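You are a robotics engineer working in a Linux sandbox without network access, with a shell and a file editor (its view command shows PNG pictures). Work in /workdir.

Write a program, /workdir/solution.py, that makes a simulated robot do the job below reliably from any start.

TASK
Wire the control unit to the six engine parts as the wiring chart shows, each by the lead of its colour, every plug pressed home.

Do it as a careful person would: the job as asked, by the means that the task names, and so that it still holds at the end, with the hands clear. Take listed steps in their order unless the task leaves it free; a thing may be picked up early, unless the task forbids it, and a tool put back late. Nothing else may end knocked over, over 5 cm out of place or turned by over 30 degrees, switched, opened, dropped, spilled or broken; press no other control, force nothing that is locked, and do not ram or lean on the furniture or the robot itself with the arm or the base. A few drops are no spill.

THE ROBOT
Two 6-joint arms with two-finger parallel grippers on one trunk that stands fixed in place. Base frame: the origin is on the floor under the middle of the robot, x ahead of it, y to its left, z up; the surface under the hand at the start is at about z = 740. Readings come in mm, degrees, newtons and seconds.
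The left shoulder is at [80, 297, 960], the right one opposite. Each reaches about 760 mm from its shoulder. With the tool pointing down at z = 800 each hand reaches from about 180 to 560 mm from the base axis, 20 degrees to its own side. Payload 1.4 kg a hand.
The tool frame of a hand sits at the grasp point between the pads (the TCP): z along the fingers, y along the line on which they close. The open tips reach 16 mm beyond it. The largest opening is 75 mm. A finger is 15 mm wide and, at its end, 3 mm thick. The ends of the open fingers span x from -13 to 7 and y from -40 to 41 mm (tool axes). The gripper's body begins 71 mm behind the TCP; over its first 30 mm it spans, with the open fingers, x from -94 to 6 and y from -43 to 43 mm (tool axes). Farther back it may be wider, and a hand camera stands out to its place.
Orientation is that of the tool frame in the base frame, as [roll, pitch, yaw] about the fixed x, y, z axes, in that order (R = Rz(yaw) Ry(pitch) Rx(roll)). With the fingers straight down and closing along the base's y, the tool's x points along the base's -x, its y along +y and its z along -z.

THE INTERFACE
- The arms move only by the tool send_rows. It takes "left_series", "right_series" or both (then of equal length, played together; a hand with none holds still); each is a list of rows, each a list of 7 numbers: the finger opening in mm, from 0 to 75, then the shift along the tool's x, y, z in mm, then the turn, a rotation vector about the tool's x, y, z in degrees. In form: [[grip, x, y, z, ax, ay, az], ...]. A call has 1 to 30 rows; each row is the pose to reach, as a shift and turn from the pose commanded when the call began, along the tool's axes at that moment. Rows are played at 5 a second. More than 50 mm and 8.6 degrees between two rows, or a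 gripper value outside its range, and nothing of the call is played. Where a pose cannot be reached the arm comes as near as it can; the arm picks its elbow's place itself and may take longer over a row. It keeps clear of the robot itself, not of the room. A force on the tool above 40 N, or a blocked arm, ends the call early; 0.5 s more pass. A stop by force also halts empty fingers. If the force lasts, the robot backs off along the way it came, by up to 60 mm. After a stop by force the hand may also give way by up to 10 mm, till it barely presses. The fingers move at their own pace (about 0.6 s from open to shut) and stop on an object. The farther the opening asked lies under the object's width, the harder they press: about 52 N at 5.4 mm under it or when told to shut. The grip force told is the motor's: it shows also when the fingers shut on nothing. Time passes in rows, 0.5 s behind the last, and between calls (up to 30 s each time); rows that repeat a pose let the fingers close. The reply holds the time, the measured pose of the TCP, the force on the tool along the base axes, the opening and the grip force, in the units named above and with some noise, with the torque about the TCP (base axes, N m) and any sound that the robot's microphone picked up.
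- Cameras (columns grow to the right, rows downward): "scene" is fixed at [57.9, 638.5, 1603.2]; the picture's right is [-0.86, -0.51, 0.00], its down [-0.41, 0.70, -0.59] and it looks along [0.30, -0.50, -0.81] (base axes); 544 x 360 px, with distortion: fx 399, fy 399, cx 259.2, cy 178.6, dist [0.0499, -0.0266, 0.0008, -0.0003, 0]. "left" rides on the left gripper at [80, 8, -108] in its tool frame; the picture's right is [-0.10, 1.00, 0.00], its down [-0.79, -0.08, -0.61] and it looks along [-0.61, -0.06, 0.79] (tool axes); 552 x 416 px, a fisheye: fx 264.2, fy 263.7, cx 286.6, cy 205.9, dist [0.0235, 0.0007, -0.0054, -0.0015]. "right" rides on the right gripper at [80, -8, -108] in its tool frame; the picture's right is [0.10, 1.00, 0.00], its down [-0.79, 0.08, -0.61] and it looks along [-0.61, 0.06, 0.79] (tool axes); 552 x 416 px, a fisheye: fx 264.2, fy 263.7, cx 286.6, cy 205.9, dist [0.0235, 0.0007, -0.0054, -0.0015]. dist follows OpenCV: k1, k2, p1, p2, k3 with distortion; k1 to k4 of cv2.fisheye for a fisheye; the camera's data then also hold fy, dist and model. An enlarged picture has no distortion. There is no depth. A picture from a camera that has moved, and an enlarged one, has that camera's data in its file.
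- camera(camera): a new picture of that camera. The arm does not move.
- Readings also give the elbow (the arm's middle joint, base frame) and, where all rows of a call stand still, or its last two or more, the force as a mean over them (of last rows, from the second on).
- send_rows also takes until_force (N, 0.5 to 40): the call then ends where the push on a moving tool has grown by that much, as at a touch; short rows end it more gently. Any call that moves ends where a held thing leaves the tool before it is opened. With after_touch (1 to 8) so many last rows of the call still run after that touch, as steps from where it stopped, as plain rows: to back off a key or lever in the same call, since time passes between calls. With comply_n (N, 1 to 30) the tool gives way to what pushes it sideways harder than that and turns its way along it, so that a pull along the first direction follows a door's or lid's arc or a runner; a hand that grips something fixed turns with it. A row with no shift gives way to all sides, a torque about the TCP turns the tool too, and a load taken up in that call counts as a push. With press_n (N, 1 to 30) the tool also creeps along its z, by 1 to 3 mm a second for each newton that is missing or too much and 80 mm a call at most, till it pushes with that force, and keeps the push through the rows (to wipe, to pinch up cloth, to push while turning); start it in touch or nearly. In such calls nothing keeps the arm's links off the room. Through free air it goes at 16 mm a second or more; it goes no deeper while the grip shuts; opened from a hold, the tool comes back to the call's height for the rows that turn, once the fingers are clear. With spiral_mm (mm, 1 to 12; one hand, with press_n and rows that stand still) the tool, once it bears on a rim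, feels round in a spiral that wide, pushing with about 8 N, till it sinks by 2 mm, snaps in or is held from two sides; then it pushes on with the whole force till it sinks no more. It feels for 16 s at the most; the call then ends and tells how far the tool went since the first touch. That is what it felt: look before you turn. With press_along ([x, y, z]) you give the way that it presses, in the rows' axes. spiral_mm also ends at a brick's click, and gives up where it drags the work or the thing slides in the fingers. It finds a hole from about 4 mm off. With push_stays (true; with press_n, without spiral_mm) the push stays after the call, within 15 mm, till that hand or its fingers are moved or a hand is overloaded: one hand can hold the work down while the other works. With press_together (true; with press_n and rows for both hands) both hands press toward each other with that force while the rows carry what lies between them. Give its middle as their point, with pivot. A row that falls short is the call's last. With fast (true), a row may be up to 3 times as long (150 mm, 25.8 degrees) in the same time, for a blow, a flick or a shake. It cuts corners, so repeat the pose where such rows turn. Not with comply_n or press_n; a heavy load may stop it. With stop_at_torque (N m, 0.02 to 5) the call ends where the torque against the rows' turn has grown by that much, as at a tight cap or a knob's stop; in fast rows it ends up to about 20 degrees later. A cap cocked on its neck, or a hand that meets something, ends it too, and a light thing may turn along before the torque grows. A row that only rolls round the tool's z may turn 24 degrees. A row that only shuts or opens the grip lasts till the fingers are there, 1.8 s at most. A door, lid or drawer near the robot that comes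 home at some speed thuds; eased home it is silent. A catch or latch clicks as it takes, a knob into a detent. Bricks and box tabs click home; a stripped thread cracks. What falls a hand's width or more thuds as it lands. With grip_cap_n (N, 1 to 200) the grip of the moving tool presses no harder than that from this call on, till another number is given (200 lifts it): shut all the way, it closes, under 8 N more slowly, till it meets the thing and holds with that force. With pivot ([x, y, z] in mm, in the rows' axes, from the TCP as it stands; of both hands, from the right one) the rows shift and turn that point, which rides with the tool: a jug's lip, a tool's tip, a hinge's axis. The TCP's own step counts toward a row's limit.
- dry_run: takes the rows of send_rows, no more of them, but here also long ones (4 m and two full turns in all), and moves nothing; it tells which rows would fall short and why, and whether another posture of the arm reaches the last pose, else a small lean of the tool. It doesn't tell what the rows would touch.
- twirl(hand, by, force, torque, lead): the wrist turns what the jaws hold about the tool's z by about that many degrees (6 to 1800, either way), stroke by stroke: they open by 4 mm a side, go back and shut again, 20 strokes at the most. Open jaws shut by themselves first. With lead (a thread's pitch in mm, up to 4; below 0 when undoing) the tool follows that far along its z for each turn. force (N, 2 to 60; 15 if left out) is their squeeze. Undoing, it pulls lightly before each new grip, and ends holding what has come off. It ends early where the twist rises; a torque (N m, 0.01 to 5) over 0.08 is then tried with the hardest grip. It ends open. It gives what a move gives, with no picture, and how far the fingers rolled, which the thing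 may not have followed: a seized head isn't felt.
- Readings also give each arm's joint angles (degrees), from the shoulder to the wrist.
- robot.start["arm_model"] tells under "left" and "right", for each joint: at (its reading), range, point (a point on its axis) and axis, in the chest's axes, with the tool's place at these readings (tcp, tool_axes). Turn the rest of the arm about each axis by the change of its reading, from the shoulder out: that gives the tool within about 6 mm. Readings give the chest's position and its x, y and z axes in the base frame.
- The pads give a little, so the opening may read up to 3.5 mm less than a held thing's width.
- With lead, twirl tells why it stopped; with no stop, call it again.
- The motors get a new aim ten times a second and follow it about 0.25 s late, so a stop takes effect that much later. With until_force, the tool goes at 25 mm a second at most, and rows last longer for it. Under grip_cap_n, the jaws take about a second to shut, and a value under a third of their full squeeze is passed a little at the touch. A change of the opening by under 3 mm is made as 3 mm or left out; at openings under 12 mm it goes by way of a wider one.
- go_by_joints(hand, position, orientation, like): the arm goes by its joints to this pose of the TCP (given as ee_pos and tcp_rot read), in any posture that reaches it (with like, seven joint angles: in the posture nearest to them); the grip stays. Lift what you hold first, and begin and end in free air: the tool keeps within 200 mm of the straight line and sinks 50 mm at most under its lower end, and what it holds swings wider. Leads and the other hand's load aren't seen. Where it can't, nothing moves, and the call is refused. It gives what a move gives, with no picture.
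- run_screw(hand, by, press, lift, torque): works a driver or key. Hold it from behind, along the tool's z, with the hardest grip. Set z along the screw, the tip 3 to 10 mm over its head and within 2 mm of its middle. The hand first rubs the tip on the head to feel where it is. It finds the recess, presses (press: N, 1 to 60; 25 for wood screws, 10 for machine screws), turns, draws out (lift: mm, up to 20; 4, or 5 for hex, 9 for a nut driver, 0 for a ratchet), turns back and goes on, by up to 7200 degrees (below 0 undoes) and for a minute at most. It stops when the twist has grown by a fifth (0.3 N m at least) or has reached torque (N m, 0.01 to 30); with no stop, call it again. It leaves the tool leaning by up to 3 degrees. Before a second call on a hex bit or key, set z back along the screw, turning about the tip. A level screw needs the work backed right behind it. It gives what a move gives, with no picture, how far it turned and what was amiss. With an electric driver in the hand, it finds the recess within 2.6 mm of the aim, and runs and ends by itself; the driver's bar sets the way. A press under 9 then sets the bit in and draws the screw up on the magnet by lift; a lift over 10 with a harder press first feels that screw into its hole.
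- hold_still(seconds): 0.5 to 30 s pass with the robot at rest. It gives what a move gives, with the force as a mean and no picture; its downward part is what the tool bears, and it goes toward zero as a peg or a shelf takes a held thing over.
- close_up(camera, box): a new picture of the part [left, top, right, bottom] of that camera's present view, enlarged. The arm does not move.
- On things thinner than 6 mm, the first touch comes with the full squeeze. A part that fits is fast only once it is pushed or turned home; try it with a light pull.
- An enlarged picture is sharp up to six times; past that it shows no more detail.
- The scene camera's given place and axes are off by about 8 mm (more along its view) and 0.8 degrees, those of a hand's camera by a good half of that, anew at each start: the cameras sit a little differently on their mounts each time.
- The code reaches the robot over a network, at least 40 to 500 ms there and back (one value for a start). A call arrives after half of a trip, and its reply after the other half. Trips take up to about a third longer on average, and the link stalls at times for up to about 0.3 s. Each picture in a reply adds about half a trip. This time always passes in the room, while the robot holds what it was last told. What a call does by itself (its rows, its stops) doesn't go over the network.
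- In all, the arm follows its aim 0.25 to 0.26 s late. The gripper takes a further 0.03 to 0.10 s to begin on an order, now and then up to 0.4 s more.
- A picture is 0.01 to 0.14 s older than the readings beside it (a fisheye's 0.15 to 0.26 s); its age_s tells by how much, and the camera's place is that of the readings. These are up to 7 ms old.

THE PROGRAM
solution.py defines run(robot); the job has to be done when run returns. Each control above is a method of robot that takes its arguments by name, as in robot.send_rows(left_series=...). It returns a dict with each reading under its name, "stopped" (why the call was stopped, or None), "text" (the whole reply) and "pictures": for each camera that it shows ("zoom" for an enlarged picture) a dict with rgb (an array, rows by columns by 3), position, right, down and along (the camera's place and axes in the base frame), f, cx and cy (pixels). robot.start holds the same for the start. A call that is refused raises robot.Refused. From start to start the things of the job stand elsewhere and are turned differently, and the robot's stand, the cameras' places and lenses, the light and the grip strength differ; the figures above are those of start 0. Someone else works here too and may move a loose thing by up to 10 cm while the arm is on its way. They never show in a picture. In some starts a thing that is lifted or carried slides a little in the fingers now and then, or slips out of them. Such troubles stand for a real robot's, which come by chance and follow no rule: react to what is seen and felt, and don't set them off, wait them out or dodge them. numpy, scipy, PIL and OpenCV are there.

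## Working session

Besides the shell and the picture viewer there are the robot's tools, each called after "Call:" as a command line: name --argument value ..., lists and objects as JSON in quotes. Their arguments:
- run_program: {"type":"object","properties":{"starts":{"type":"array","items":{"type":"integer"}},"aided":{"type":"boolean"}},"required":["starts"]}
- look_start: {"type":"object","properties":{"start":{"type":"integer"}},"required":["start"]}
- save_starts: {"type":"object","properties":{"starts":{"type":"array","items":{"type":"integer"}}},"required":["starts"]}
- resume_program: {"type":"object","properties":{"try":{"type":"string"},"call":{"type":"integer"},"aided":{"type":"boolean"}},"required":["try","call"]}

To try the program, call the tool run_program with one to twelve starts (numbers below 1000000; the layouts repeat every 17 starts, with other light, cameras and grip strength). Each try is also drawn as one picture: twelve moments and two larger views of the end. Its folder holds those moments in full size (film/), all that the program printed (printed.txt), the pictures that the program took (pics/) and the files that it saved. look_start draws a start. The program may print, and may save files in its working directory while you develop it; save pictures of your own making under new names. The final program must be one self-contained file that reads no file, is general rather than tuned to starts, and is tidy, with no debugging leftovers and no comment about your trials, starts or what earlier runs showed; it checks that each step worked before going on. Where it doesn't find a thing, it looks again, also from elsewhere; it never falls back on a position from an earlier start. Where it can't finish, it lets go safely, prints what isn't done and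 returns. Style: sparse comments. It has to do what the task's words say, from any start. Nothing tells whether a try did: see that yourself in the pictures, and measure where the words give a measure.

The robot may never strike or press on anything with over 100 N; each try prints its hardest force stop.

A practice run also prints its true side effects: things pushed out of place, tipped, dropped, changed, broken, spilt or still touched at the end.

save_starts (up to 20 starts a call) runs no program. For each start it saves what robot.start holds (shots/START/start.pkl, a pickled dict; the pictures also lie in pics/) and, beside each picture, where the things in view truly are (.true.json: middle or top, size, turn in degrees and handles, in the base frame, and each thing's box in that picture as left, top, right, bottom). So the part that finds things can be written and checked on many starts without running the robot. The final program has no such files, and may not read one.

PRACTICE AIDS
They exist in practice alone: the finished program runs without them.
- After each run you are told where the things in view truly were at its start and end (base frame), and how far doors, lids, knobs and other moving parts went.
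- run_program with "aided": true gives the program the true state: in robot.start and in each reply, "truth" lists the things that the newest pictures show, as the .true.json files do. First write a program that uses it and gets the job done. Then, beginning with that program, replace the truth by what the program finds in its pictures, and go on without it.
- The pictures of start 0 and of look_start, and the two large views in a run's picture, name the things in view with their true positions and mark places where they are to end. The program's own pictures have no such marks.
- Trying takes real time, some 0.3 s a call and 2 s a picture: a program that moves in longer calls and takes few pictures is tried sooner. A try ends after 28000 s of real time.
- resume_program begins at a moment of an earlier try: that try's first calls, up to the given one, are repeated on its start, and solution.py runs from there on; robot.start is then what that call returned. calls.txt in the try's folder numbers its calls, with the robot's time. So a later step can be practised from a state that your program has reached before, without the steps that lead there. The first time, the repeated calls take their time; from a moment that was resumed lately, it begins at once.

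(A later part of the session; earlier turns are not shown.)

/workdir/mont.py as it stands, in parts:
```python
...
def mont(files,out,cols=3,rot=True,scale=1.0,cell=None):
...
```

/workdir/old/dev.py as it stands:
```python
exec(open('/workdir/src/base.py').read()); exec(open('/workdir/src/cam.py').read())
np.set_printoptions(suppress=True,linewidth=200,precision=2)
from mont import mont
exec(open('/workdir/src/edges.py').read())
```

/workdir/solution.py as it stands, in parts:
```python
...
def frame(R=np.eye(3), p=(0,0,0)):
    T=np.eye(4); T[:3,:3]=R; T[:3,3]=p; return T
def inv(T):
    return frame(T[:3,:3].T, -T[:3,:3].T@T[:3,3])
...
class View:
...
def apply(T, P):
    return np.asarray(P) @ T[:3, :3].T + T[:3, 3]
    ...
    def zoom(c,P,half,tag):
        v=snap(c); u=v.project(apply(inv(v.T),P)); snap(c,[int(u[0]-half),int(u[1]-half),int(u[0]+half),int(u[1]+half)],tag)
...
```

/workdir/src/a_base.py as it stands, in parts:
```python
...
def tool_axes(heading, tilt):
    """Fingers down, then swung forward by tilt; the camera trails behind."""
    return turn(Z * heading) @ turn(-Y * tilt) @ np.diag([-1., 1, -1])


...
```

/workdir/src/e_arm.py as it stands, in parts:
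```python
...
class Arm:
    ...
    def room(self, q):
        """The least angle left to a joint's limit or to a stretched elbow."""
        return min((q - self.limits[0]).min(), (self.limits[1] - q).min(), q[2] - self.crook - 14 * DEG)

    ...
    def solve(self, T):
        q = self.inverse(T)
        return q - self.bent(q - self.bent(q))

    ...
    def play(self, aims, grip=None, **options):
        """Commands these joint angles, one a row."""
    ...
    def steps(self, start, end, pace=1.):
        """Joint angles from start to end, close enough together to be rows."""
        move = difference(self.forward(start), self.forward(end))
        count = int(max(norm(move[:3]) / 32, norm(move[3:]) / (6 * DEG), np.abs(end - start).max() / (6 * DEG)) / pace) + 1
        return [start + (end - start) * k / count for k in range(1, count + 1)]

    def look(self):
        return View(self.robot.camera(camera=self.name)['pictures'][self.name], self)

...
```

```bash
cd /workdir; cat src/d_plug.py src/e_arm.py; cat dev.py mont.py t1.py solution.py
```

```text
# ---------------------------------------------------------------- plugs in pictures

def ring(x, radius):
    angles = np.arange(8) * np.pi / 4
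    return np.c_[np.full(8, x), radius * np.cos(angles), radius * np.sin(angles)]


# The convex pieces of a plug from its cable to its nose: where each ends, its corners, whether it is coloured.
PLUG_PIECES = [(-22, np.r_[ring(-30, 2.3), ring(-22, 2.3)], True), (-12, np.r_[ring(-22, 3.2), ring(-12, 5)], False),
               (12, corners(.5 - BODY, BODY - .5), True), (22, corners((12, -6.5, -3.5), (22, 6.5, 3.5)), False)]
BODY_SOLID = planes_of(corners(-BODY, BODY))
TAIL_SOLID = planes_of(np.r_[ring(-40, 3), ring(-22, 3.4), ring(-12, 5.2)])
NOSE_SOLID = planes_of(PLUG_PIECES[3][1])


def plug_edges(view, T, seated=False):
    eye = inv(T)[:3, 3]
    body = outline(np.zeros(3), (12.1, 10.03, 7.05), 1.75, eye, (12, 12, 7), PLUG_BODY)
    body = body[~hidden(body[:, :3], eye, TAIL_SOLID, .5) & ~hidden(body[:, :3], eye, NOSE_SOLID, -.1)]
    rows = [np.empty((0, 10)) if seated else outline(X * 16, (5.95, 6.55, 3.5), 0, eye, (5, 7, 0), PLUG_DARK)]
    facing, offset = np.arctan2(eye[2], eye[1]), np.hypot(eye[1], eye[2])
    span = np.arccos(np.clip((5 + .175 * (eye[0] + 12)) / offset, -1, 1))
    if .1 < span < 3:
        for angle in (facing + span, facing - span):
            u = np.cos(angle) * Y + np.sin(angle) * Z
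            rows.append(line(5 * u - 12 * X, 3.25 * u - 22 * X, u, 5, PLUG_DARK))
    if eye[0] < -.3 * offset:
        for angle in facing + span * np.linspace(-.85, .85, 11):
            u = np.cos(angle) * Y + np.sin(angle) * Z
            rows.append(np.r_[4.95 * u - 12.1 * X, np.cross(X, u), u, PLUG_DARK][None])
    dark = np.vstack(rows)
    dark = dark[(np.abs(dark[:, 0]) > 12) & ~hidden(dark[:, :3] + .7 * dark[:, 6:9] * (dark[:, :1] > 0), eye, BODY_SOLID)]
    edges = np.r_[body, dark[(dark[:, 0] < 21) | (np.abs(dark[:, 1]) < 5.3)]]
    return edges[view.sees(apply(T, edges[:, :3]), .2)]


class Patch:
    """A small square of a picture round a point, resampled for matching whole plugs."""

    def __init__(self, view, point, colour, half=42., count=70):
        self.view, self.count = view, count
        across = unit(np.cross(Y, point))
        self.axes = np.array([across, np.cross(unit(point), across), unit(point)])
        self.f = norm(point) * count / (2 * half)
        grid = (np.stack(np.meshgrid(*2 * [np.arange(count)]), -1) - count / 2) / self.f
        points = np.dstack([grid, np.ones((count, count))]) @ self.axes * norm(point)
        blur = .4 * view.f[0] / self.f
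        rgb = sample(cv2.GaussianBlur(view.rgb, (0, 0), blur) if blur > 1 else view.rgb, view.project(points))
        self.seen = view.sees(points, .5).astype(np.float32)
        self.coloured = likeness(rgb, colour).astype(np.float32)
        self.dark = likeness(rgb, 'dark').astype(np.float32)

    def labels(self, T):
        """0 for background, then 1 to 4 for the plug's pieces."""
        labels, eye_x = np.zeros((self.count,) * 2, np.uint8), inv(T)[0, 3]
        nearest = min(sum(eye_x > piece[0] for piece in PLUG_PIECES), 3)
        for i in sorted(range(4), key=lambda i: -abs(i - nearest)):
            P = apply(T, PLUG_PIECES[i][1]) @ self.axes.T
            uv = np.rint(16 * (P[:, :2] / P[:, 2:] * self.f + self.count / 2)).astype(np.int32)
            cv2.fillConvexPoly(labels, cv2.convexHull(uv), i + 1, shift=4)
        return labels

    def match(self, T, reach):
        """How well a plug fits near this pose, up to 1, and the pose moved to where it fits best."""
        labels = self.labels(T)
        rim = (cv2.dilate(labels, np.ones((7, 7), np.uint8)) > 0) & (labels == 0)
        rim &= cv2.dilate((labels == 1).astype(np.uint8), np.ones((9, 9), np.uint8)) == 0
        body, dark = (labels == 3) + .7 * (labels == 1), (labels == 2) | (labels == 4)
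        pad = int(np.ceil(reach * self.f / norm(T[:3, 3])))
        total = 0
        for image, weights in ((2 * self.coloured - 1, body), (2 * self.dark - 1, 1.3 * dark),
                               (self.coloured, -.9 * rim - .5 * dark), (self.dark, -.3 * rim)):
            total = total + cv2.matchTemplate(np.pad(image * self.seen, pad), weights.astype(np.float32), cv2.TM_CCORR)
        row, column = np.unravel_index(total.argmax(), total.shape)
        step = np.array([column - pad, row - pad]) @ self.axes[:2] * norm(T[:3, 3]) / self.f
        return total.max() / (body.sum() + 1.3 * dark.sum()), shifted(T, step)


def lying(position, heading, on_edge=False):
    return frame(turn(Z * heading) @ turn(X * on_edge * np.pi / 2), (*position[:2], TABLE + (10 if on_edge else 7)))


def on_table(camera, rays, height):
    lines = rays @ camera[:3, :3].T
    return camera[:3, 3] + lines * ((TABLE + height - camera[2, 3]) / np.minimum(lines[..., 2:], -.02))


def match_lying(view, point, colour, reach, headings=np.arange(24) * 15 * DEG, half=42., count=70):
    """The best fit of a plug on the table near a point: its score and pose."""
    camera = view.pose
    patch = Patch(view, apply(inv(camera), point), colour, half, count)

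    def attempt(position, heading, on_edge, reach):
        score, T = patch.match(inv(camera) @ lying(position, heading, on_edge), reach)
        return score - .03 * on_edge, on_table(camera, T[:3, 3], 10 if on_edge else 7), heading, on_edge

    best = max((attempt(point, h, e, reach) for h in headings for e in (False, True)), key=lambda fit: fit[0])
    best = max((attempt(best[1], best[2] + d * DEG, e, 2) for d in (-8, -4, 0, 4, 8) for e in (False, True)),
               key=lambda fit: fit[0])
    return best[0], lying(*best[1:])


def fit_plug(view, T, colour, spread, reaches=(14, 9, 6, 4, 3, 2), seated=False):
    """Refines a plug's pose (camera frame) in an enlarged picture."""
    return fit_edges(view, T, lambda pose: plug_edges(view, pose, seated), spread, reaches, colour)


# ---------------------------------------------------------------- arms

JOINTS = [0, 1, 3, 4, 5, 6]
FRICTION = np.array([.25, .8, .8, .6, .45, .45]) * DEG


def about(axis, angle):
    c, s = np.cos(angle), np.sin(angle)
    return np.array((((1, 0, 0), (0, c, -s), (0, s, c)), ((c, 0, s), (0, 1, 0), (-s, 0, c)), ((c, -s, 0), (s, c, 0), (0, 0, 1)))[axis])


class Arm:
    """One arm: its kinematics, what is known of its errors, and its motion.

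    Joint angles are the motors' readings; poses are true ones unless named otherwise."""

    def __init__(self, robot, name):
        self.robot, self.name = robot, name
        self.side = 1 if name == 'left' else -1
        model = robot.start['arm_model'][name]
        points = np.array(model['point'])[JOINTS] + robot.start['chest position']
        self.signs = np.array([-self.side, 1, 1, 1, -self.side, -self.side])
        self.zero = np.array([0, 0, 0, 0, 90, 0])
        self.limits = np.sort(self.angles(np.array(model['range']).T), 0)
        q = self.angles(model['at'])
        self.base = np.r_[points[0, :2], points[1, 2]]
        self.offset = norm(points[1] - self.base)
        self.upper, self.fore = norm(np.diff(points[1:4], axis=0))
        self.crook = q[1] + q[2] - np.arccos((points[3, 2] - points[2, 2]) / self.fore)
        self.link = (points[4] - points[3]) @ about(2, q[0]) @ about(1, q[1:4].sum()) @ Z
        self.reach = np.zeros(3)
        wrist = self.forward(q)
        self.reach = apply(inv(wrist), np.add(model['tcp'], robot.start['chest position'])) * (1, 0, 1)
        self.errors = np.zeros(18)
        self.gain = np.ones(3)
        self.read(robot.start)
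        self.aim = self.q.copy()
        self.grip = self.width
        self.lens = View(robot.start['pictures'][name], self)
        self.given_mount = inv(self.forward(self.q)) @ self.lens.reported

    def angles(self, degrees):
        return (np.asarray(degrees, float)[..., JOINTS] - self.zero) * self.signs * DEG

    def chain(self, q):
        """The tool's pose and each joint's point and axis."""
        R = about(2, q[0])
        shoulder = self.base + R[:, 0] * self.offset
        elbow = shoulder + R @ about(1, q[1])[:, 2] * self.upper
        pitch = elbow + R @ about(1, q[1] + q[2] - self.crook)[:, 2] * self.fore
        link = R @ about(1, q[1] + q[2] + q[3])
        wrist = pitch + link[:, 2] * self.link
        tool = link @ about(0, q[4]) @ about(2, q[5])
        return (frame(tool, wrist + tool @ self.reach), np.array([self.base, shoulder, elbow, pitch, wrist, wrist]),
                np.array([Z, R[:, 1], R[:, 1], R[:, 1], link[:, 0], tool[:, 2]]))

    def forward(self, q):
        return self.chain(q)[0]

    def jacobian(self, q, point):
        _, points, axes = self.chain(q)
        return np.r_[np.cross(axes, point - points).T, axes.T]

    def inverse(self, T):
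        wrist = T[:3, 3] - T[:3, :3] @ self.reach - self.base
        azimuth = np.arctan2(wrist[1], wrist[0])
        M = about(2, -azimuth) @ T[:3, :3]
        pitch = np.arctan2(M[0, 2], M[2, 2]) % (2 * np.pi)
        out = np.hypot(*wrist[:2]) - self.offset - self.link * np.sin(pitch)
        up = wrist[2] - self.link * np.cos(pitch)
        cosine = (out ** 2 + up ** 2 - self.upper ** 2 - self.fore ** 2) / (2 * self.upper * self.fore)
        bend = np.arccos(np.clip(cosine, -1, 1))
        lift = np.arctan2(out, up) - np.arctan2(self.fore * np.sin(bend), self.upper + self.fore * np.cos(bend))
        elbow = bend + self.crook
        return np.array([azimuth, lift, elbow, pitch - lift - elbow, -np.arcsin(np.clip(M[1, 2], -1, 1)),
                         np.arctan2(M[1, 0], M[1, 1])])

    def room(self, q):
        """The least angle left to a joint's limit or to a stretched elbow."""
        return min((q - self.limits[0]).min(), (self.limits[1] - q).min(), q[2] - self.crook - 14 * DEG)

    def loads(self, q):
        T, points, axes = self.chain(q)
        lever = T[:3, 3] - T[:3, :3] @ self.reach / 2 - points
        return (axes[:, 1] * lever[:, 0] - axes[:, 0] * lever[:, 1]) / 400

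    def bent(self, q):
        return self.errors[:6] + self.errors[6:12] * self.loads(q)

    def true_pose(self, q):
        return self.forward(q + self.bent(q))

    def solve(self, T):
        q = self.inverse(T)
        return q - self.bent(q - self.bent(q))

    @property
    def pose(self):
        return self.true_pose(self.q)

    @property
    def mount(self):
        return frame(turn(self.errors[15:]) @ self.given_mount[:3, :3], self.given_mount[:3, 3] + self.errors[12:15])

    def read(self, reply):
        turned = Rotation.from_euler('xyz', reply[self.name + '_tcp_rot'], degrees=True).as_matrix()
        self.q = self.inverse(frame(turned, reply[self.name + '_ee_pos']))
        self.width = reply[self.name + '_width']
        self.force = np.array(reply[self.name + '_force'])

    def play(self, aims, grip=None, **options):
        """Commands these joint angles, one a row."""
        self.grip = self.grip if grip is None else grip
        for first in range(0, len(aims), 30):
            part, start = aims[first:first + 30], self.forward(self.aim)
            rows = [[float(v) for v in (self.grip, *difference(start, self.forward(q)) / (1, 1, 1, DEG, DEG, DEG))] for q in part]
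            reply = self.robot.send_rows(**{self.name + '_series': rows}, **options)
            self.read(reply)
            self.aim = part[-1].copy()
            if reply['stopped'] or 'out of reach' in reply['text']:
                self.aim = self.q.copy()
                raise Trouble(f'the {self.name} arm stopped short: {reply["stopped"] or "out of reach"}')
        return reply

    def steps(self, start, end, pace=1.):
        """Joint angles from start to end, close enough together to be rows."""
        move = difference(self.forward(start), self.forward(end))
        count = int(max(norm(move[:3]) / 32, norm(move[3:]) / (6 * DEG), np.abs(end - start).max() / (6 * DEG)) / pace) + 1
        return [start + (end - start) * k / count for k in range(1, count + 1)]

    def look(self):
        return View(self.robot.camera(camera=self.name)['pictures'][self.name], self)

    def zoom(self, point, half):
        """An enlarged picture of what lies within half (mm) of a point in the camera frame."""
        u, v = self.lens.project(np.asarray(point, float))
        reach = max(half * self.lens.f[0] / norm(point), 44)
        width, height = self.lens.size
        u, v = np.clip(u, reach, width - reach), np.clip(v, reach, height - reach)
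        box = [int(round(value)) for value in (u - reach, v - reach, u + reach, v + reach)]
        return View(self.robot.close_up(camera=self.name, box=box)['pictures']['zoom'], self)


class Calibration:
    """The bench's place and both arms' errors, from every sight of the bench so far."""

    ARM_SPREAD = np.r_[[2 * DEG] * 6, [.7 * DEG] * 6, [5.] * 3, [.5 * DEG] * 3]
    PLAY = .15 * DEG

    def __init__(self, arms):
        self.arms, self.sights, self.fingers = arms, [], {}
        self.bench = None

    def add(self, view, T, information):
        if self.bench is None:
            seen = view.pose @ T
            self.bench = frame(turn(Z * heading_of(seen)), (*seen[:2, 3], TABLE + SOCKET_HEIGHT))
        self.sights.append((view.arm, view.q, T, np.linalg.inv(information + 1e-6 * np.eye(6))))
        self.update(4 if len(self.sights) < 10 else 1)

    def update(self, rounds):
        spread = np.r_[1e3, 1e3, 1, 1, self.ARM_SPREAD, self.ARM_SPREAD]
        for _ in range(rounds):
            state = np.r_[0, 0, self.bench[2, 3] - TABLE - SOCKET_HEIGHT, 0, self.arms[0].errors, self.arms[1].errors]
            A, b = np.diag(1 / spread ** 2), -state / spread ** 2
            for arm, offset in self.fingers.items():
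                i = 16 + 18 * self.arms.index(arm) + np.arange(3)
                A[i, i] += 1 / .3 ** 2
                b[i] += (offset - state[i]) / .3 ** 2
            for arm, q, T, covariance in self.sights:
                tool = arm.true_pose(q)
                camera = tool @ arm.mount
                seen = camera @ T
                back = np.kron(np.eye(2), seen[:3, :3].T)
                joints = back @ arm.jacobian(q + arm.bent(q), seen[:3, 3])
                axes = tool[:3, :3].T
                mount = back @ np.block([[axes.T, np.cross(axes, seen[:3, 3] - camera[:3, 3]).T], [np.zeros((3, 3)), axes.T]])
                J = np.zeros((6, len(spread)))
                J[:, :4] = -back[:, [0, 1, 2, 5]]
                i = 4 + 18 * self.arms.index(arm)
                J[:, i:i + 18] = np.c_[joints, joints * arm.loads(q), mount]
                weight = np.linalg.inv(2 * covariance + self.PLAY ** 2 * joints @ joints.T)
                r = difference(seen, self.bench)
                weight /= 1 + r @ weight @ r / 30 * (len(self.sights) > 8)
                A += J.T @ weight @ J
                b += J.T @ weight @ r
            step = np.linalg.solve(A, b)
            self.bench = frame(turn(Z * step[3]) @ self.bench[:3, :3], self.bench[:3, 3] + step[:3])
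            for i, arm in enumerate(self.arms):
                arm.errors = arm.errors + step[4 + 18 * i:22 + 18 * i]


import glob,pickle,json,os,sys,time
for _f in sorted(glob.glob('/workdir/src/[a-y]_*.py')): exec(compile(open(_f).read(),_f,'exec'))
np.set_printoptions(suppress=True,linewidth=200,precision=2)
from mont import mont
class Fake:
    def __init__(s,start): s.start=start
def start_of(n): return pickle.load(open(f'/workdir/shots/{n}/start.pkl','rb'))
def draw(view,pts,col=(255,0,255),im=None,r=18):
    if im is None: im=np.clip(view.rgb[...,::-1],0,255).astype(np.uint8).copy()
    for u in view.project(pts):
        if np.abs(u).max()<3000: cv2.circle(im,(int(u[0]*16),int(u[1]*16)),r,col,-1,cv2.LINE_AA,4)
    return im
def eul(T): return Rotation.from_matrix(T[:3,:3]).as_euler('xyz',degrees=True)
def label(im,t):
    im=im[::-1,::-1].copy(); cv2.putText(im,str(t),(4,18),0,.6,(0,255,255),2); return im
import cv2,numpy as np,sys
def mont(files,out,cols=3,rot=True,scale=1.0,cell=None):
    ims=[]
    for f in files:
        im=cv2.imread(f) if isinstance(f,str) else f
        if rot and not (isinstance(f,str) and 'scene' in f): im=im[::-1,::-1].copy()
        if scale!=1: im=cv2.resize(im,None,fx=scale,fy=scale,interpolation=cv2.INTER_AREA if scale<1 else cv2.INTER_CUBIC)
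        if isinstance(f,str): cv2.putText(im,f.split('/')[-1][:-4],(3,14),0,0.5,(0,255,255),1)
        ims.append(im)
    H=max(i.shape[0] for i in ims); W=max(i.shape[1] for i in ims)
    rows=(len(ims)+cols-1)//cols
    o=np.zeros((H*rows,W*cols,3),np.uint8)
    for k,i in enumerate(ims): o[k//cols*H:k//cols*H+i.shape[0],k%cols*W:k%cols*W+i.shape[1]]=i
    cv2.imwrite(out,o)
if __name__=='__main__':
    import glob
    d=sys.argv[1]; cols=int(sys.argv[2]); sc=float(sys.argv[3])
    fs=[f for n in sys.argv[4:] for f in sorted(glob.glob(f'{d}/pics/{int(n):03d}_*.png'))]
    mont(fs,'v/m.png',cols,scale=sc)
from dev import *
ims=[]
for s in (0,16):
    log=pickle.load(open(f'runs/005_start{s}/log.pkl','rb')); rb=Fake(start_of(s)); arms={h:Arm(rb,h) for h in('left','right')}; cal=Calibration(list(arms.values()))
    a=arms['left']; print(a.offset,a.upper,a.fore,a.crook/DEG,a.link,a.reach,a.limits/DEG)
    first=set()
    for i,e in enumerate(log):
        a=arms[e['hand']]; a.read(e['read']); v=View(e['pic'],a); t=time.time()
        if i%13==0: print('  q',(a.q-a.angles(e['read'][a.name+'_joint angles']))/DEG)
        if a not in first: r=search_bench(v); first.add(a); pred=r[0]
        else: pred=inv(v.pose)@cal.bench; r=fit_bench(v,pred,slack=8)
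        T,inf,sh=r; near=apply(inv(T),[0,0,190.])
        print(i,a.name,'zoom' if v.k is None else 'wide',round(sh,2),apply(T,near)-apply(pred,near),difference(pred,T)[3:]/DEG,round(time.time()-t,2)) if s==0 or sh<.6 else None
        if sh>.4: cal.add(v,T,inf)
        if i in (0,22,36) and s==16:
            im=draw(v,apply(T,bench_edges(v,T,[])[:,:3]),r=12)
            uv=np.stack(np.meshgrid(np.arange(552),np.arange(416)),-1); m=v.sees(v.rays(uv)*400,0); im[~m]=im[~m]//2+np.uint8([0,60,0])
            ims.append(im)
    print(cal.bench[:3,3],eul(cal.bench))
    for a in arms.values(): print(a.errors[:12]/DEG,a.errors[12:15],a.errors[15:]/DEG)
mont(ims,'v/m.png',3)
import numpy as np, cv2, time, pickle
from scipy.spatial.transform import Rotation as Rot

def rotv(v):
    return cv2.Rodrigues(np.asarray(v, float))[0]
def rvec(R):
    return Rot.from_matrix(R).as_rotvec()
def frame(R=np.eye(3), p=(0,0,0)):
    T=np.eye(4); T[:3,:3]=R; T[:3,3]=p; return T
def inv(T):
    return frame(T[:3,:3].T, -T[:3,:3].T@T[:3,3])
def ori(yaw,tilt):
    return rotv([0,0,np.radians(yaw)])@rotv([0,-np.radians(tilt),0])@np.diag([-1.,1,-1])
def tcp(r,h):
    return frame(Rot.from_euler('xyz',r[h+'_tcp_rot'],degrees=True).as_matrix(), r[h+'_ee_pos'])
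J=[0,1,3,4,5,6]
class Kin:
    def __init__(s,start,h):
        m=start['arm_model'][h]; c=np.array(start['chest position'])
        c=np.array([0,0,960.])
        s.q0=np.radians(m['at'])[J]; s.lim=np.radians(m['range'])[J]
        s.pt=np.array(m['point'])[J]+c; ax=np.array(m['axis'])[J]; s.ax=ax/np.linalg.norm(ax,axis=1)[:,None]
        u,_,vt=np.linalg.svd(np.array(m['tool_axes']).T)
        s.T0=frame(u@vt,np.array(m['tcp'])+c)
    def fk(s,q,full=False):
        R=np.eye(3); t=np.zeros(3); P=[];A=[]
        for a,p,d in zip(s.ax,s.pt,q-s.q0):
            P.append(R@p+t); A.append(R@a)
            Ri=rotv(a*d); t=t+R@(p-Ri@p); R=R@Ri
        T=frame(R,t)@s.T0
        return (T,np.array(P),np.array(A)) if full else T
    def jac(s,q):
        T,P,A=s.fk(q,True)
        return T,np.vstack([np.cross(A,T[:3,3]-P).T,A.T])
    def ik(s,T,q):
        q=q.copy()
        for _ in range(40):
            C,Jm=s.jac(q)
            e=np.r_[T[:3,3]-C[:3,3],200*rvec(T[:3,:3]@C[:3,:3].T)]
            if np.linalg.norm(e)<0.02: return q
            Jm[3:]*=200
            d=np.linalg.solve(Jm.T@Jm+100*np.eye(6),Jm.T@e)
            q+=d*min(1,0.5/np.abs(d).max())
        return None
class View:
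    """A picture with its lens and the camera's pose as the arm reports it."""
    def __init__(s, pic):
        s.rgb = pic['rgb']
        s.f = np.array([pic['f'], pic.get('fy', pic['f'])])
        s.c = np.array([pic['cx'], pic['cy']])
        s.k = np.array(pic['dist']) if pic.get('model') == 'fisheye' else None
        u, _, vt = np.linalg.svd(np.array([pic['right'], pic['down'], pic['along']]).T)
        s.T = frame(u @ vt, pic['position'])
    def project(s, P):
        if s.k is None:
            return P[..., :2] / np.maximum(P[..., 2:], 1e-3) * s.f + s.c
        r = np.maximum(np.linalg.norm(P[..., :2], axis=-1, keepdims=True), 1e-9)
        t = np.arctan2(r, P[..., 2:]); t = np.minimum(t, 1.45); u = t * t
        return P[..., :2] / r * t * (1 + u * (s.k[0] + u * (s.k[1] + u * (s.k[2] + u * s.k[3])))) * s.f + s.c
    def rays(s, uv):
        p = (np.asarray(uv, float) - s.c) / s.f
        if s.k is None:
            d = np.concatenate([p, np.ones_like(p[..., :1])], -1)
            return d / np.linalg.norm(d, axis=-1, keepdims=True)
        r = np.maximum(np.linalg.norm(p, axis=-1, keepdims=True), 1e-9); t = np.minimum(r, 1.3)
        for _ in range(6):
            u = t * t
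            t = np.minimum(r / (1 + u * (s.k[0] + u * (s.k[1] + u * (s.k[2] + u * s.k[3])))), 1.4)
        return np.concatenate([p / r * np.sin(t), np.cos(t)], -1)
def apply(T, P):
    return np.asarray(P) @ T[:3, :3].T + T[:3, 3]
def run(robot):
    st={'r':robot.start}; log=[]; out=open('out.txt','w')
    cmd={h:tcp(robot.start,h) for h in ('left','right')}
    def move(h,p,R,g,hold=1):
        T=frame(R,p); D=inv(cmd[h])@T
        d=D[:3,3]; rv=np.degrees(rvec(D[:3,:3]))
        n=int(max(np.linalg.norm(d)/30,np.linalg.norm(rv)/7,1))+1
        rows=[[g,*(d*k/n),*(rv*k/n)] for k in range(1,n+1)]
        rows+=[rows[-1]]*hold
        st['r']=r=robot.send_rows(**{h+'_series':rows}); cmd[h]=T
        M=tcp(r,h)
        print('move',h,p,n,r['stopped'],np.round(M[:3,3],1),np.round(np.degrees(rvec(M[:3,:3]@R.T)),1),r[h+'_force'],r[h+'_width'],file=out)
    def snap(c,box=None,tag=''):
        r=robot.camera(camera=c) if box is None else robot.close_up(camera=c,box=box)
        log.append(dict(hand=c,tag=tag,read={k:v for k,v in st['r'].items() if k!='pictures'},pic=list(r['pictures'].values())[0],box=box,cmd=cmd[c].copy()))
        return View(log[-1]['pic'])
    def zoom(c,P,half,tag):
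        v=snap(c); u=v.project(apply(inv(v.T),P)); snap(c,[int(u[0]-half),int(u[1]-half),int(u[0]+half),int(u[1]+half)],tag)
    move('right',[300,-100,900],ori(0,0),75)
    move('left',[350,130,860],ori(0,0),75)
    move('right',[370,-20,900],ori(90,50),75)
    zoom('right',[370,130,890],70,'finger'); zoom('right',[350,130,860],40,'finger')
    move('left',[350,130,860],ori(-45,0),20,3)
    zoom('right',[370,130,890],70,'finger')
    move('left',[350,130,860],ori(-90,0),20,3)
    zoom('right',[350,130,890],70,'finger')
    move('left',[350,330,900],ori(0,0),75)
    for g in (75,40,20,0):
        move('right',[370,-20,900],ori(90,30),g,4); snap('right'); snap('right',[190,130,380,290],'own')
    for P,yaw in (((414,173),113),((356,-31),87),((265,-25),90)):
        for dy,tilt,z in ((0,30,790),(50,10,820),(-60,20,830)):
            move('right',[*P,z],ori(yaw+dy*(1 if dy<0 else -.5),tilt),40); zoom('right',[*P,747],50,'plug')
    move('right',[300,-300,950],ori(0,10),75); snap('right',None,'over')
    for P,yaw in (((429,310),-77),((291,336),-81),((304,120),-100)):
        for dy,tilt,z in ((0,30,790),(50,10,820),(110,20,830)):
            move('left',[*P,z],ori(yaw+dy,tilt),40); zoom('left',[*P,747],50,'plug')
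    move('left',[380,250,980],ori(0,15),75); snap('left',None,'over')
    move('left',[440,200,830],ori(0,30),20)
    for ax in range(3):
        for s in [1,2,3,4,5,6,5,4,3,2,1,0,-1,-2,-3,-4,-5,0]:
            p=np.array([440,200,830.]); p[ax]+=s*1.5; move('left',p,ori(0,30),20,0)
    pickle.dump(log,open('log.pkl','wb')); out.close()
```

View /workdir/start0/pics/000_scene.png

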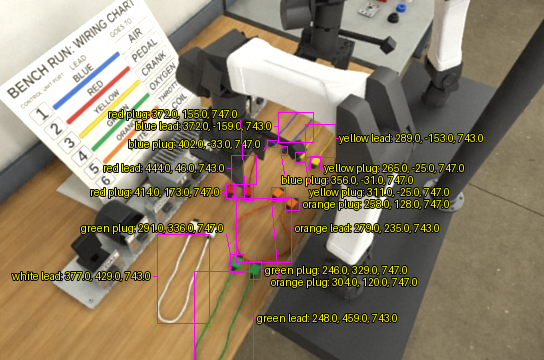

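```bash
cd /workdir; python3 - <<'E'
from mont import mont
import glob
mont([f'shots/{n}/pics/'+f for n in (0,2,5) for f in ('000_left.png','000_right.png')] if glob.glob('shots/0/pics/000_left.png') else [],'v/m.png',2)
E
ls shots/0 shots/0/pics; cat runs/006_start0/calls.txt | head -20
```

```text
shots/0:
pics
start.pkl

shots/0/pics:
000_left.json
000_left.png
000_left.true.json
000_right.json
000_right.png
000_right.true.json
000_scene.json
000_scene.png
000_scene.true.json
1 1.7 s send_rows
2 4.1 s send_rows
3 8.0 s send_rows
4 8.3 s camera
5 8.8 s close_up
6 9.2 s camera
7 9.6 s close_up
8 12.5 s send_rows
9 12.8 s camera
10 13.2 s close_up
11 16.1 s send_rows
12 16.4 s camera
13 16.8 s close_up
14 20.6 s send_rows
15 22.8 s send_rows
16 23.2 s camera
17 23.6 s close_up
18 25.9 s send_rows
19 26.2 s camera
20 26.6 s close_up
```

View /workdir/v/m.png

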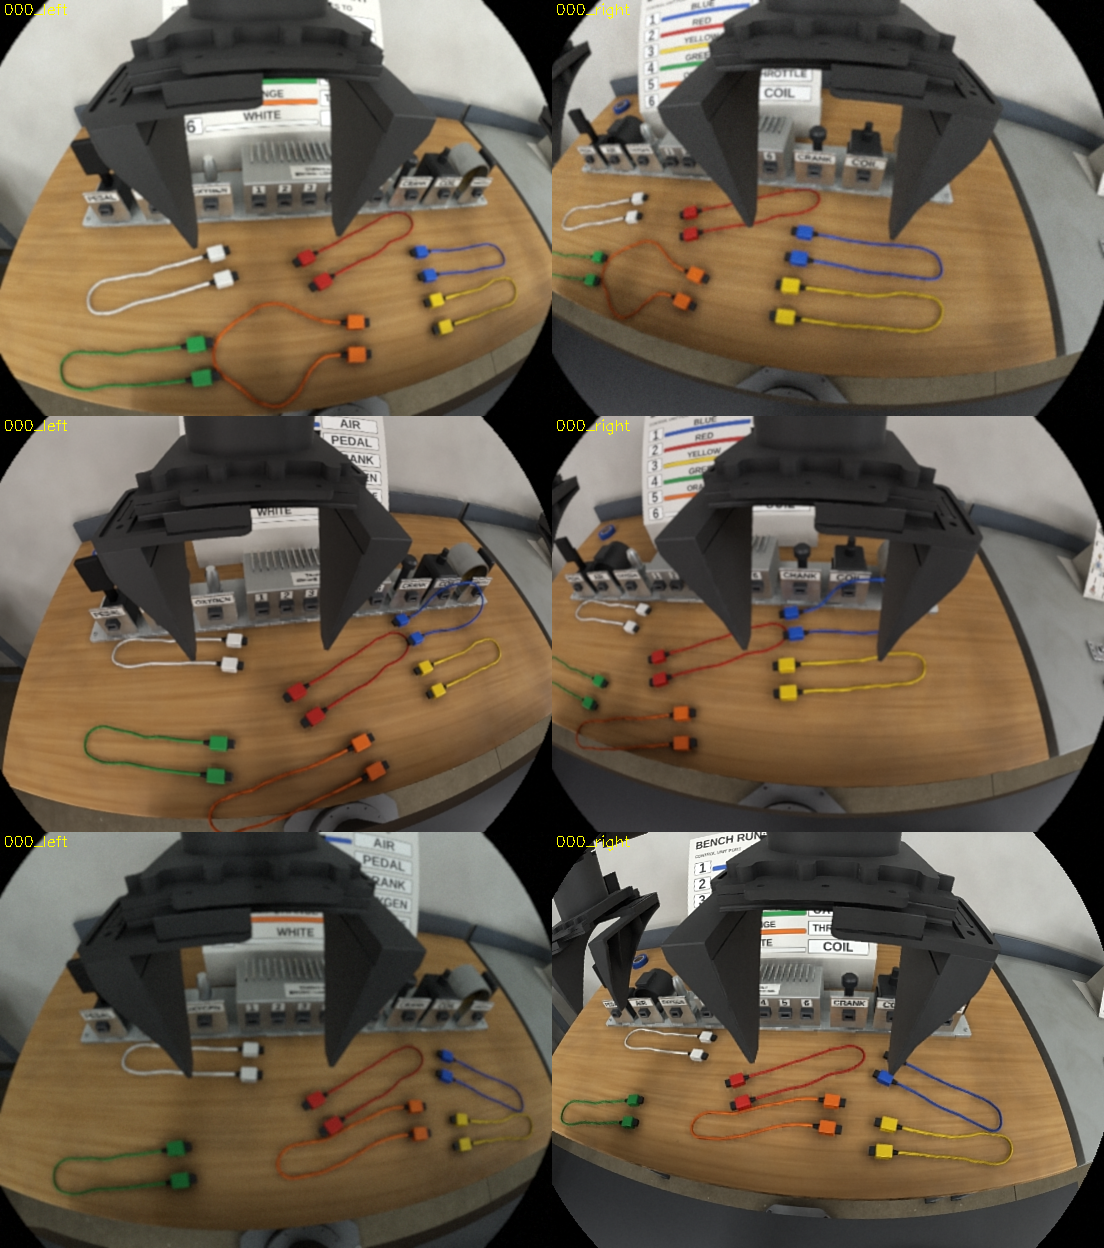

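```bash
cd /workdir; cat > src/z_dev.py <<'E'
# ---- development wrapper
import pickle, traceback, time as _time
_OUT = None
def log(*a):
    if _OUT is not None:
        with np.printoptions(suppress=True, precision=2, linewidth=200):
            print(f'[{len(_REC.calls)}]', *[round(float(v), 2) if isinstance(v, (float, np.floating)) else v for v in a], file=_OUT, flush=True)

def _strip(r):
    r = dict(r)
    r['pictures'] = {k: {a: b for a, b in p.items() if a != 'rgb'} for k, p in r.get('pictures', {}).items()}
    return r

class Recorder:
    def __init__(s, robot):
        s.robot, s.start, s.Refused, s.calls = robot, robot.start, robot.Refused, []
    def __getattr__(s, name):
        def call(**kw):
            try:
                r = getattr(s.robot, name)(**kw)
            except s.Refused as e:
                s.calls.append((name, kw, {'refused': str(e)})); raise
            s.calls.append((name, kw, _strip(r)))
            return r
        return call

_run = run
def run(robot):
    global _OUT, _REC
    _OUT = open('out.txt', 'w'); _REC = Recorder(robot)
    t = _time.process_time()
    try:
        _run(_REC)
    except Exception:
        print(traceback.format_exc()[-700:]); traceback.print_exc(file=_OUT)
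    finally:
        log('cpu', _time.process_time() - t)
        pickle.dump((robot.start, _REC.calls), open('log.pkl', 'wb')); _OUT.close()
E
cat > build.sh <<'E'
#!/bin/bash
# usage: build.sh [extra file]  -> dev build
cd /workdir; cat src/[a-y]_*.py $1 src/z_dev.py > solution.py; python3 -m py_compile solution.py && wc -l solution.py
E
chmod +x build.sh; mkdir -p exp
cat >> dev.py <<'E'
def log(*a): print(*[round(float(v), 2) if isinstance(v, (float, np.floating)) else v for v in a])
def load(d):
    d=glob.glob(f'/workdir/runs/{d}')[0]; start,calls=pickle.load(open(d+'/log.pkl','rb')); return d,start,calls
def picture(d,i,calls):
    (k,p),=calls[i][2]['pictures'].items(); p=dict(p)
    f=glob.glob(f'{d}/pics/{i+1:03d}_*.png')[0]; p['rgb']=cv2.imread(f)[...,::-1].copy(); return k,p
class Replay:
    class Refused(Exception): pass
    class End(BaseException): pass
    def __init__(s,d,stop=None): s.d,s.start,s.calls=load(d); s.i=0; s.stop=stop or len(s.calls)
    def __getattr__(s,name):
        def call(**kw):
            if s.i>=s.stop or s.calls[s.i][0]!=name: raise s.End(f'{s.i} {name}')
            r=dict(s.calls[s.i][2])
            if r.get('pictures') and name in('camera','close_up'): k,p=picture(s.d,s.i,s.calls); r['pictures']={k:p}
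            s.i+=1
            if 'refused' in r: raise s.Refused(r['refused'])
            return r
        return call
E
cat > exp/e3.py <<'E'
def run(robot):
    arms=[Arm(robot,h) for h in('left','right')]
    def go(a,p,h,t,g=None):
        q=a.solve(frame(tool_axes(h*DEG,t*DEG),p)); log(a.name,p,h,t,q/DEG,a.room(q)/DEG)
        if a.room(q)<0: return False
        s=a.steps(a.aim,q); a.play(s+s[-1:]*2,g); return True
    park=lambda a: go(a,(290,430*a.side,1010),25*a.side,10)
    park(arms[1])
    for a in arms:
        c=100 if a.side>0 else 0
        for p,h,t in (((350,c+50*a.side,940),0,38),((330,c+230*a.side,930),0,45),((370,c-80*a.side,910),-10*a.side,45),((400,c+50*a.side,900),40,42),((400,c+50*a.side,900),-40,42),((430,c+130*a.side,970),0,15),((330,c+100*a.side,850),0,60)):
            if go(a,p,h,t):
                a.look()
                if t==38: a.zoom(apply(inv(a.mount),(0,0,5)),55)
        go(a,(300,c+120*a.side,1000),0,0); a.look()
        park(a)
E
./build.sh exp/e3.py
```

```text
798 solution.py
```

Call:
run_program --starts '[1,2,3,5,8,11]'

```text
start 1: the program ran to its end; ended at 72 s after 37 calls; force stops 0; side effects: none; picture: runs/007_start1/film.png
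truly, at the start (base frame, mm): blue lead middle [426.0, -221.0, 743.0]; blue plug middle [454.0, -94.0, 747.0], turned -23.0 degrees; blue plug middle [497.0, -112.0, 747.0], turned -23.0 degrees; red lead middle [497.0, 116.0, 743.0]; red plug middle [442.0, 234.0, 747.0], turned 15.0 degrees; red plug middle [486.0, 246.0, 747.0], turned 15.0 degrees; yellow lead middle [295.0, -236.0, 743.0]; yellow plug middle [320.0, -108.0, 747.0], turned -22.0 degrees; yellow plug middle [363.0, -125.0, 747.0], turned -22.0 degrees; green lead middle [410.0, 472.0, 745.0]; green plug middle [323.0, 376.0, 747.0], turned 147.0 degrees; green plug middle [360.0, 352.0, 748.0], turned 146.0 degrees; orange lead middle [247.0, 114.0, 741.0]; orange plug middle [287.0, -10.0, 747.0], turned -152.0 degrees; orange plug middle [327.0, 11.0, 747.0], turned -152.0 degrees; white lead middle [379.0, 466.0, 744.0]
truly, at the end (base frame, mm): blue lead middle [426.0, -221.0, 743.0]; blue plug middle [454.0, -94.0, 747.0], turned -23.0 degrees; blue plug middle [497.0, -112.0, 747.0], turned -23.0 degrees; red lead middle [497.0, 116.0, 743.0]; red plug middle [442.0, 234.0, 747.0], turned 15.0 degrees; red plug middle [486.0, 246.0, 747.0], turned 15.0 degrees; yellow lead middle [295.0, -236.0, 743.0]; yellow plug middle [320.0, -108.0, 747.0], turned -22.0 degrees; yellow plug middle [363.0, -125.0, 747.0], turned -22.0 degrees; green lead middle [410.0, 472.0, 745.0]; green plug middle [323.0, 376.0, 747.0], turned 147.0 degrees; green plug middle [360.0, 352.0, 748.0], turned 146.0 degrees; orange lead middle [247.0, 114.0, 741.0]; orange plug middle [287.0, -10.0, 747.0], turned -152.0 degrees; orange plug middle [327.0, 11.0, 747.0], turned -152.0 degrees; white lead middle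 [379.0, 466.0, 744.0]

start 2: the program ran to its end; ended at 78 s after 37 calls; force stops 0; side effects: none; picture: runs/007_start2/film.png
truly, at the start (base frame, mm): blue lead middle [473.0, -142.0, 772.0]; blue plug middle [431.0, -33.0, 747.0], turned 13.0 degrees; blue plug middle [475.0, -21.0, 747.0], turned 14.0 degrees; red lead middle [400.0, 77.0, 743.0]; red plug middle [325.0, 183.0, 747.0], turned 25.0 degrees; red plug middle [367.0, 203.0, 747.0], turned 25.0 degrees; yellow lead middle [369.0, -155.0, 743.0]; yellow plug middle [326.0, -32.0, 747.0], turned 9.0 degrees; yellow plug middle [372.0, -25.0, 747.0], turned 9.0 degrees; green lead middle [294.0, 451.0, 743.0]; green plug middle [255.0, 327.0, 747.0], turned 173.0 degrees; green plug middle [301.0, 321.0, 747.0], turned 173.0 degrees; orange lead middle [219.0, 244.0, 743.0]; orange plug middle [230.0, 114.0, 747.0], turned -165.0 degrees; orange plug middle [274.0, 126.0, 747.0], turned -165.0 degrees; white lead middle [463.0, 422.0, 743.0]
truly, at the end (base frame, mm): blue lead middle [473.0, -142.0, 772.0]; blue plug middle [431.0, -33.0, 747.0], turned 13.0 degrees; blue plug middle [475.0, -21.0, 747.0], turned 14.0 degrees; red lead middle [400.0, 77.0, 743.0]; red plug middle [325.0, 183.0, 747.0], turned 25.0 degrees; red plug middle [367.0, 203.0, 747.0], turned 25.0 degrees; yellow lead middle [369.0, -155.0, 743.0]; yellow plug middle [326.0, -32.0, 747.0], turned 9.0 degrees; yellow plug middle [372.0, -25.0, 747.0], turned 9.0 degrees; green lead middle [294.0, 451.0, 743.0]; green plug middle [255.0, 327.0, 747.0], turned 173.0 degrees; green plug middle [301.0, 321.0, 747.0], turned 173.0 degrees; orange lead middle [219.0, 244.0, 743.0]; orange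 plug middle [230.0, 114.0, 747.0], turned -165.0 degrees; orange plug middle [274.0, 126.0, 747.0], turned -165.0 degrees; white lead middle [463.0, 422.0, 743.0]

start 3: the program ran to its end; ended at 65 s after 37 calls; force stops 0; side effects: none; picture: runs/007_start3/film.png
truly, at the start (base frame, mm): blue lead middle [426.0, -199.0, 743.0]; blue plug middle [422.0, -68.0, 747.0], turned -3.0 degrees; blue plug middle [459.0, -76.0, 747.0], turned -9.0 degrees; red lead middle [429.0, 94.0, 743.0]; red plug middle [411.0, 222.0, 747.0], turned -2.0 degrees; red plug middle [457.0, 221.0, 747.0], turned -2.0 degrees; yellow lead middle [359.0, -187.0, 744.0]; yellow plug middle [319.0, -60.0, 747.0], turned 11.0 degrees; yellow plug middle [363.0, -60.0, 747.0], turned 12.0 degrees; green lead middle [332.0, 506.0, 743.0]; green plug middle [305.0, 379.0, 747.0], turned 178.0 degrees; green plug middle [351.0, 377.0, 747.0], turned 178.0 degrees; orange lead middle [284.0, 277.0, 743.0]; orange plug middle [310.0, 150.0, 747.0], turned -158.0 degrees; orange plug middle [353.0, 167.0, 747.0], turned -158.0 degrees; white lead middle [383.0, 439.0, 743.0]
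truly, at the end (base frame, mm): blue lead middle [426.0, -199.0, 743.0]; blue plug middle [422.0, -68.0, 747.0], turned -3.0 degrees; blue plug middle [459.0, -76.0, 747.0], turned -9.0 degrees; red lead middle [429.0, 94.0, 743.0]; red plug middle [411.0, 222.0, 747.0], turned -2.0 degrees; red plug middle [457.0, 221.0, 747.0], turned -2.0 degrees; yellow lead middle [359.0, -187.0, 744.0]; yellow plug middle [319.0, -60.0, 747.0], turned 11.0 degrees; yellow plug middle [363.0, -60.0, 747.0], turned 12.0 degrees; green lead middle [332.0, 506.0, 743.0]; green plug middle [305.0, 379.0, 747.0], turned 178.0 degrees; green plug middle [351.0, 377.0, 747.0], turned 178.0 degrees; orange lead middle [284.0, 277.0, 743.0]; orange plug middle [310.0, 150.0, 747.0], turned -158.0 degrees; orange plug middle [353.0, 167.0, 747.0], turned -158.0 degrees; white lead middle [383.0, 439.0, 743.0]

start 5: the program ran to its end; ended at 71 s after 37 calls; force stops 0; side effects: none; picture: runs/007_start5/film.png
truly, at the start (base frame, mm): blue lead middle [352.0, -324.0, 743.0]; blue plug middle [392.0, -201.0, 747.0], turned -27.0 degrees; blue plug middle [433.0, -222.0, 747.0], turned -27.0 degrees; red lead middle [408.0, -74.0, 743.0]; red plug middle [332.0, 32.0, 747.0], turned 26.0 degrees; red plug middle [373.0, 52.0, 747.0], turned 26.0 degrees; yellow lead middle [267.0, -322.0, 743.0]; yellow plug middle [264.0, -191.0, 747.0], turned -4.0 degrees; yellow plug middle [307.0, -200.0, 747.0], turned -14.0 degrees; green lead middle [260.0, 375.0, 743.0]; green plug middle [262.0, 245.0, 747.0], turned -169.0 degrees; green plug middle [307.0, 253.0, 747.0], turned -169.0 degrees; orange lead middle [304.0, 16.0, 743.0]; orange plug middle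 [299.0, -107.0, 747.0], turned 174.0 degrees; orange plug middle [345.0, -112.0, 747.0], turned 174.0 degrees; white lead middle [456.0, 274.0, 743.0]
truly, at the end (base frame, mm): blue lead middle [352.0, -324.0, 743.0]; blue plug middle [392.0, -201.0, 747.0], turned -27.0 degrees; blue plug middle [433.0, -222.0, 747.0], turned -27.0 degrees; red lead middle [408.0, -74.0, 743.0]; red plug middle [332.0, 32.0, 747.0], turned 26.0 degrees; red plug middle [373.0, 52.0, 747.0], turned 26.0 degrees; yellow lead middle [267.0, -322.0, 743.0]; yellow plug middle [264.0, -191.0, 747.0], turned -4.0 degrees; yellow plug middle [307.0, -200.0, 747.0], turned -14.0 degrees; green lead middle [260.0, 375.0, 743.0]; green plug middle [262.0, 245.0, 747.0], turned -169.0 degrees; green plug middle [307.0, 253.0, 747.0], turned -169.0 degrees; orange lead middle [304.0, 16.0, 743.0]; orange plug middle [299.0, -107.0, 747.0], turned 174.0 degrees; orange plug middle [345.0, -112.0, 747.0], turned 174.0 degrees; white lead middle [456.0, 274.0, 743.0]

start 8: the program ran to its end; ended at 0 s after 1 calls; force stops 0; side effects: none; picture: runs/007_start8/film.png
truly, at the start (base frame, mm): blue lead middle [406.0, -219.0, 743.0]; blue plug middle [414.0, -89.0, 747.0], turned -14.0 degrees; blue plug middle [459.0, -100.0, 747.0], turned -14.0 degrees; red lead middle [338.0, 121.0, 743.0]; red plug middle [374.0, 246.0, 747.0], turned -25.0 degrees; red plug middle [416.0, 225.0, 747.0], turned -27.0 degrees; yellow lead middle [269.0, -250.0, 743.0]; yellow plug middle [256.0, -121.0, 747.0], turned -5.0 degrees; yellow plug middle [302.0, -124.0, 747.0], turned -5.0 degrees; green lead middle [230.0, 474.0, 743.0]; green plug middle [244.0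, 344.0, 747.0], turned -164.0 degrees; green plug middle [288.0, 357.0, 747.0], turned -164.0 degrees; orange lead middle [334.0, 134.0, 743.0]; orange plug middle [262.0, 27.0, 747.0], turned 160.0 degrees; orange plug middle [304.0, 6.0, 747.0], turned 156.0 degrees; white lead middle [465.0, 481.0, 743.0]
truly, at the end (base frame, mm): blue lead middle [406.0, -219.0, 743.0]; blue plug middle [414.0, -89.0, 747.0], turned -14.0 degrees; blue plug middle [459.0, -100.0, 747.0], turned -14.0 degrees; red lead middle [338.0, 121.0, 743.0]; red plug middle [374.0, 246.0, 747.0], turned -25.0 degrees; red plug middle [416.0, 225.0, 747.0], turned -27.0 degrees; yellow lead middle [269.0, -250.0, 743.0]; yellow plug middle [256.0, -121.0, 747.0], turned -5.0 degrees; yellow plug middle [302.0, -124.0, 747.0], turned -5.0 degrees; green lead middle [230.0, 474.0, 743.0]; green plug middle [244.0, 344.0, 747.0], turned -164.0 degrees; green plug middle [288.0, 357.0, 747.0], turned -164.0 degrees; orange lead middle [334.0, 134.0, 743.0]; orange plug middle [262.0, 27.0, 747.0], turned 160.0 degrees; orange plug middle [304.0, 6.0, 747.0], turned 156.0 degrees; white lead middle [465.0, 481.0, 743.0]
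<lambda>
    park=lambda a: go(a,(290,430*a.side,1010),25*a.side,10)
                   ~~^^^^^^^^^^^^^^^^^^^^^^^^^^^^^^^^^^^^^^
  File "solution.py", line 750, in go
    s=a.steps(a.aim,q); a.play(s+s[-1:]*2,g); return True
                        ~~~~~~^^^^^^^^^^^^^^
  File "solution.py", line 669, in play
    reply = self.robot.send_rows(**{self.name + '_series': rows}, **options)
  File "solution.py", line 780, in call
    r = getattr(s.robot, name)(**kw)
    return self._answer()
           ~~~~~~~~~~~~^^
Refused: 75.1 is not a number from 0 to 75

start 11: the program ran to its end; ended at 0 s after 1 calls; force stops 0; side effects: none; picture: runs/007_start11/film.png
truly, at the start (base frame, mm): blue lead middle [486.0, -127.0, 781.0]; blue plug middle [438.0, -32.0, 747.0], turned 29.0 degrees; blue plug middle [478.0, -10.0, 747.0], turned 29.0 degrees; red lead middle [387.0, -37.0, 743.0]; red plug middle [397.0, 93.0, 747.0], turned -14.0 degrees; red plug middle [442.0, 81.0, 747.0], turned -14.0 degrees; yellow lead middle [332.0, -221.0, 743.0]; yellow plug middle [259.0, -113.0, 747.0], turned 24.0 degrees; yellow plug middle [301.0, -94.0, 747.0], turned 24.0 degrees; green lead middle [313.0, 415.0, 743.0]; green plug middle [252.0, 300.0, 747.0], turned 162.0 degrees; green plug middle [296.0, 286.0, 747.0], turned 162.0 degrees; orange lead middle [270.0, 162.0, 743.0]; orange plug middle [263.0, 32.0, 747.0], turned -173.0 degrees; orange plug middle [308.0, 38.0, 747.0], turned -173.0 degrees; white lead middle [467.0, 362.0, 769.0]
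truly, at the end (base frame, mm): blue lead middle [486.0, -127.0, 781.0]; blue plug middle [438.0, -32.0, 747.0], turned 29.0 degrees; blue plug middle [478.0, -10.0, 747.0], turned 29.0 degrees; red lead middle [387.0, -37.0, 743.0]; red plug middle [397.0, 93.0, 747.0], turned -14.0 degrees; red plug middle [442.0, 81.0, 747.0], turned -14.0 degrees; yellow lead middle [332.0, -221.0, 743.0]; yellow plug middle [259.0, -113.0, 747.0], turned 24.0 degrees; yellow plug middle [301.0, -94.0, 747.0], turned 24.0 degrees; green lead middle [313.0, 415.0, 743.0]; green plug middle [252.0, 300.0, 747.0], turned 162.0 degrees; green plug middle [296.0, 286.0, 747.0], turned 162.0 degrees; orange lead middle [270.0, 162.0, 743.0]; orange plug middle [263.0, 32.0, 747.0], turned -173.0 degrees; orange plug middle [308.0, 38.0, 747.0], turned -173.0 degrees; white lead middle [467.0, 362.0, 769.0]
<lambda>
    park=lambda a: go(a,(290,430*a.side,1010),25*a.side,10)
                   ~~^^^^^^^^^^^^^^^^^^^^^^^^^^^^^^^^^^^^^^
  File "solution.py", line 750, in go
    s=a.steps(a.aim,q); a.play(s+s[-1:]*2,g); return True
                        ~~~~~~^^^^^^^^^^^^^^
  File "solution.py", line 669, in play
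    reply = self.robot.send_rows(**{self.name + '_series': rows}, **options)
  File "solution.py", line 780, in call
    r = getattr(s.robot, name)(**kw)
    return self._answer()
           ~~~~~~~~~~~~^^
Refused: 75.1 is not a number from 0 to 75
```

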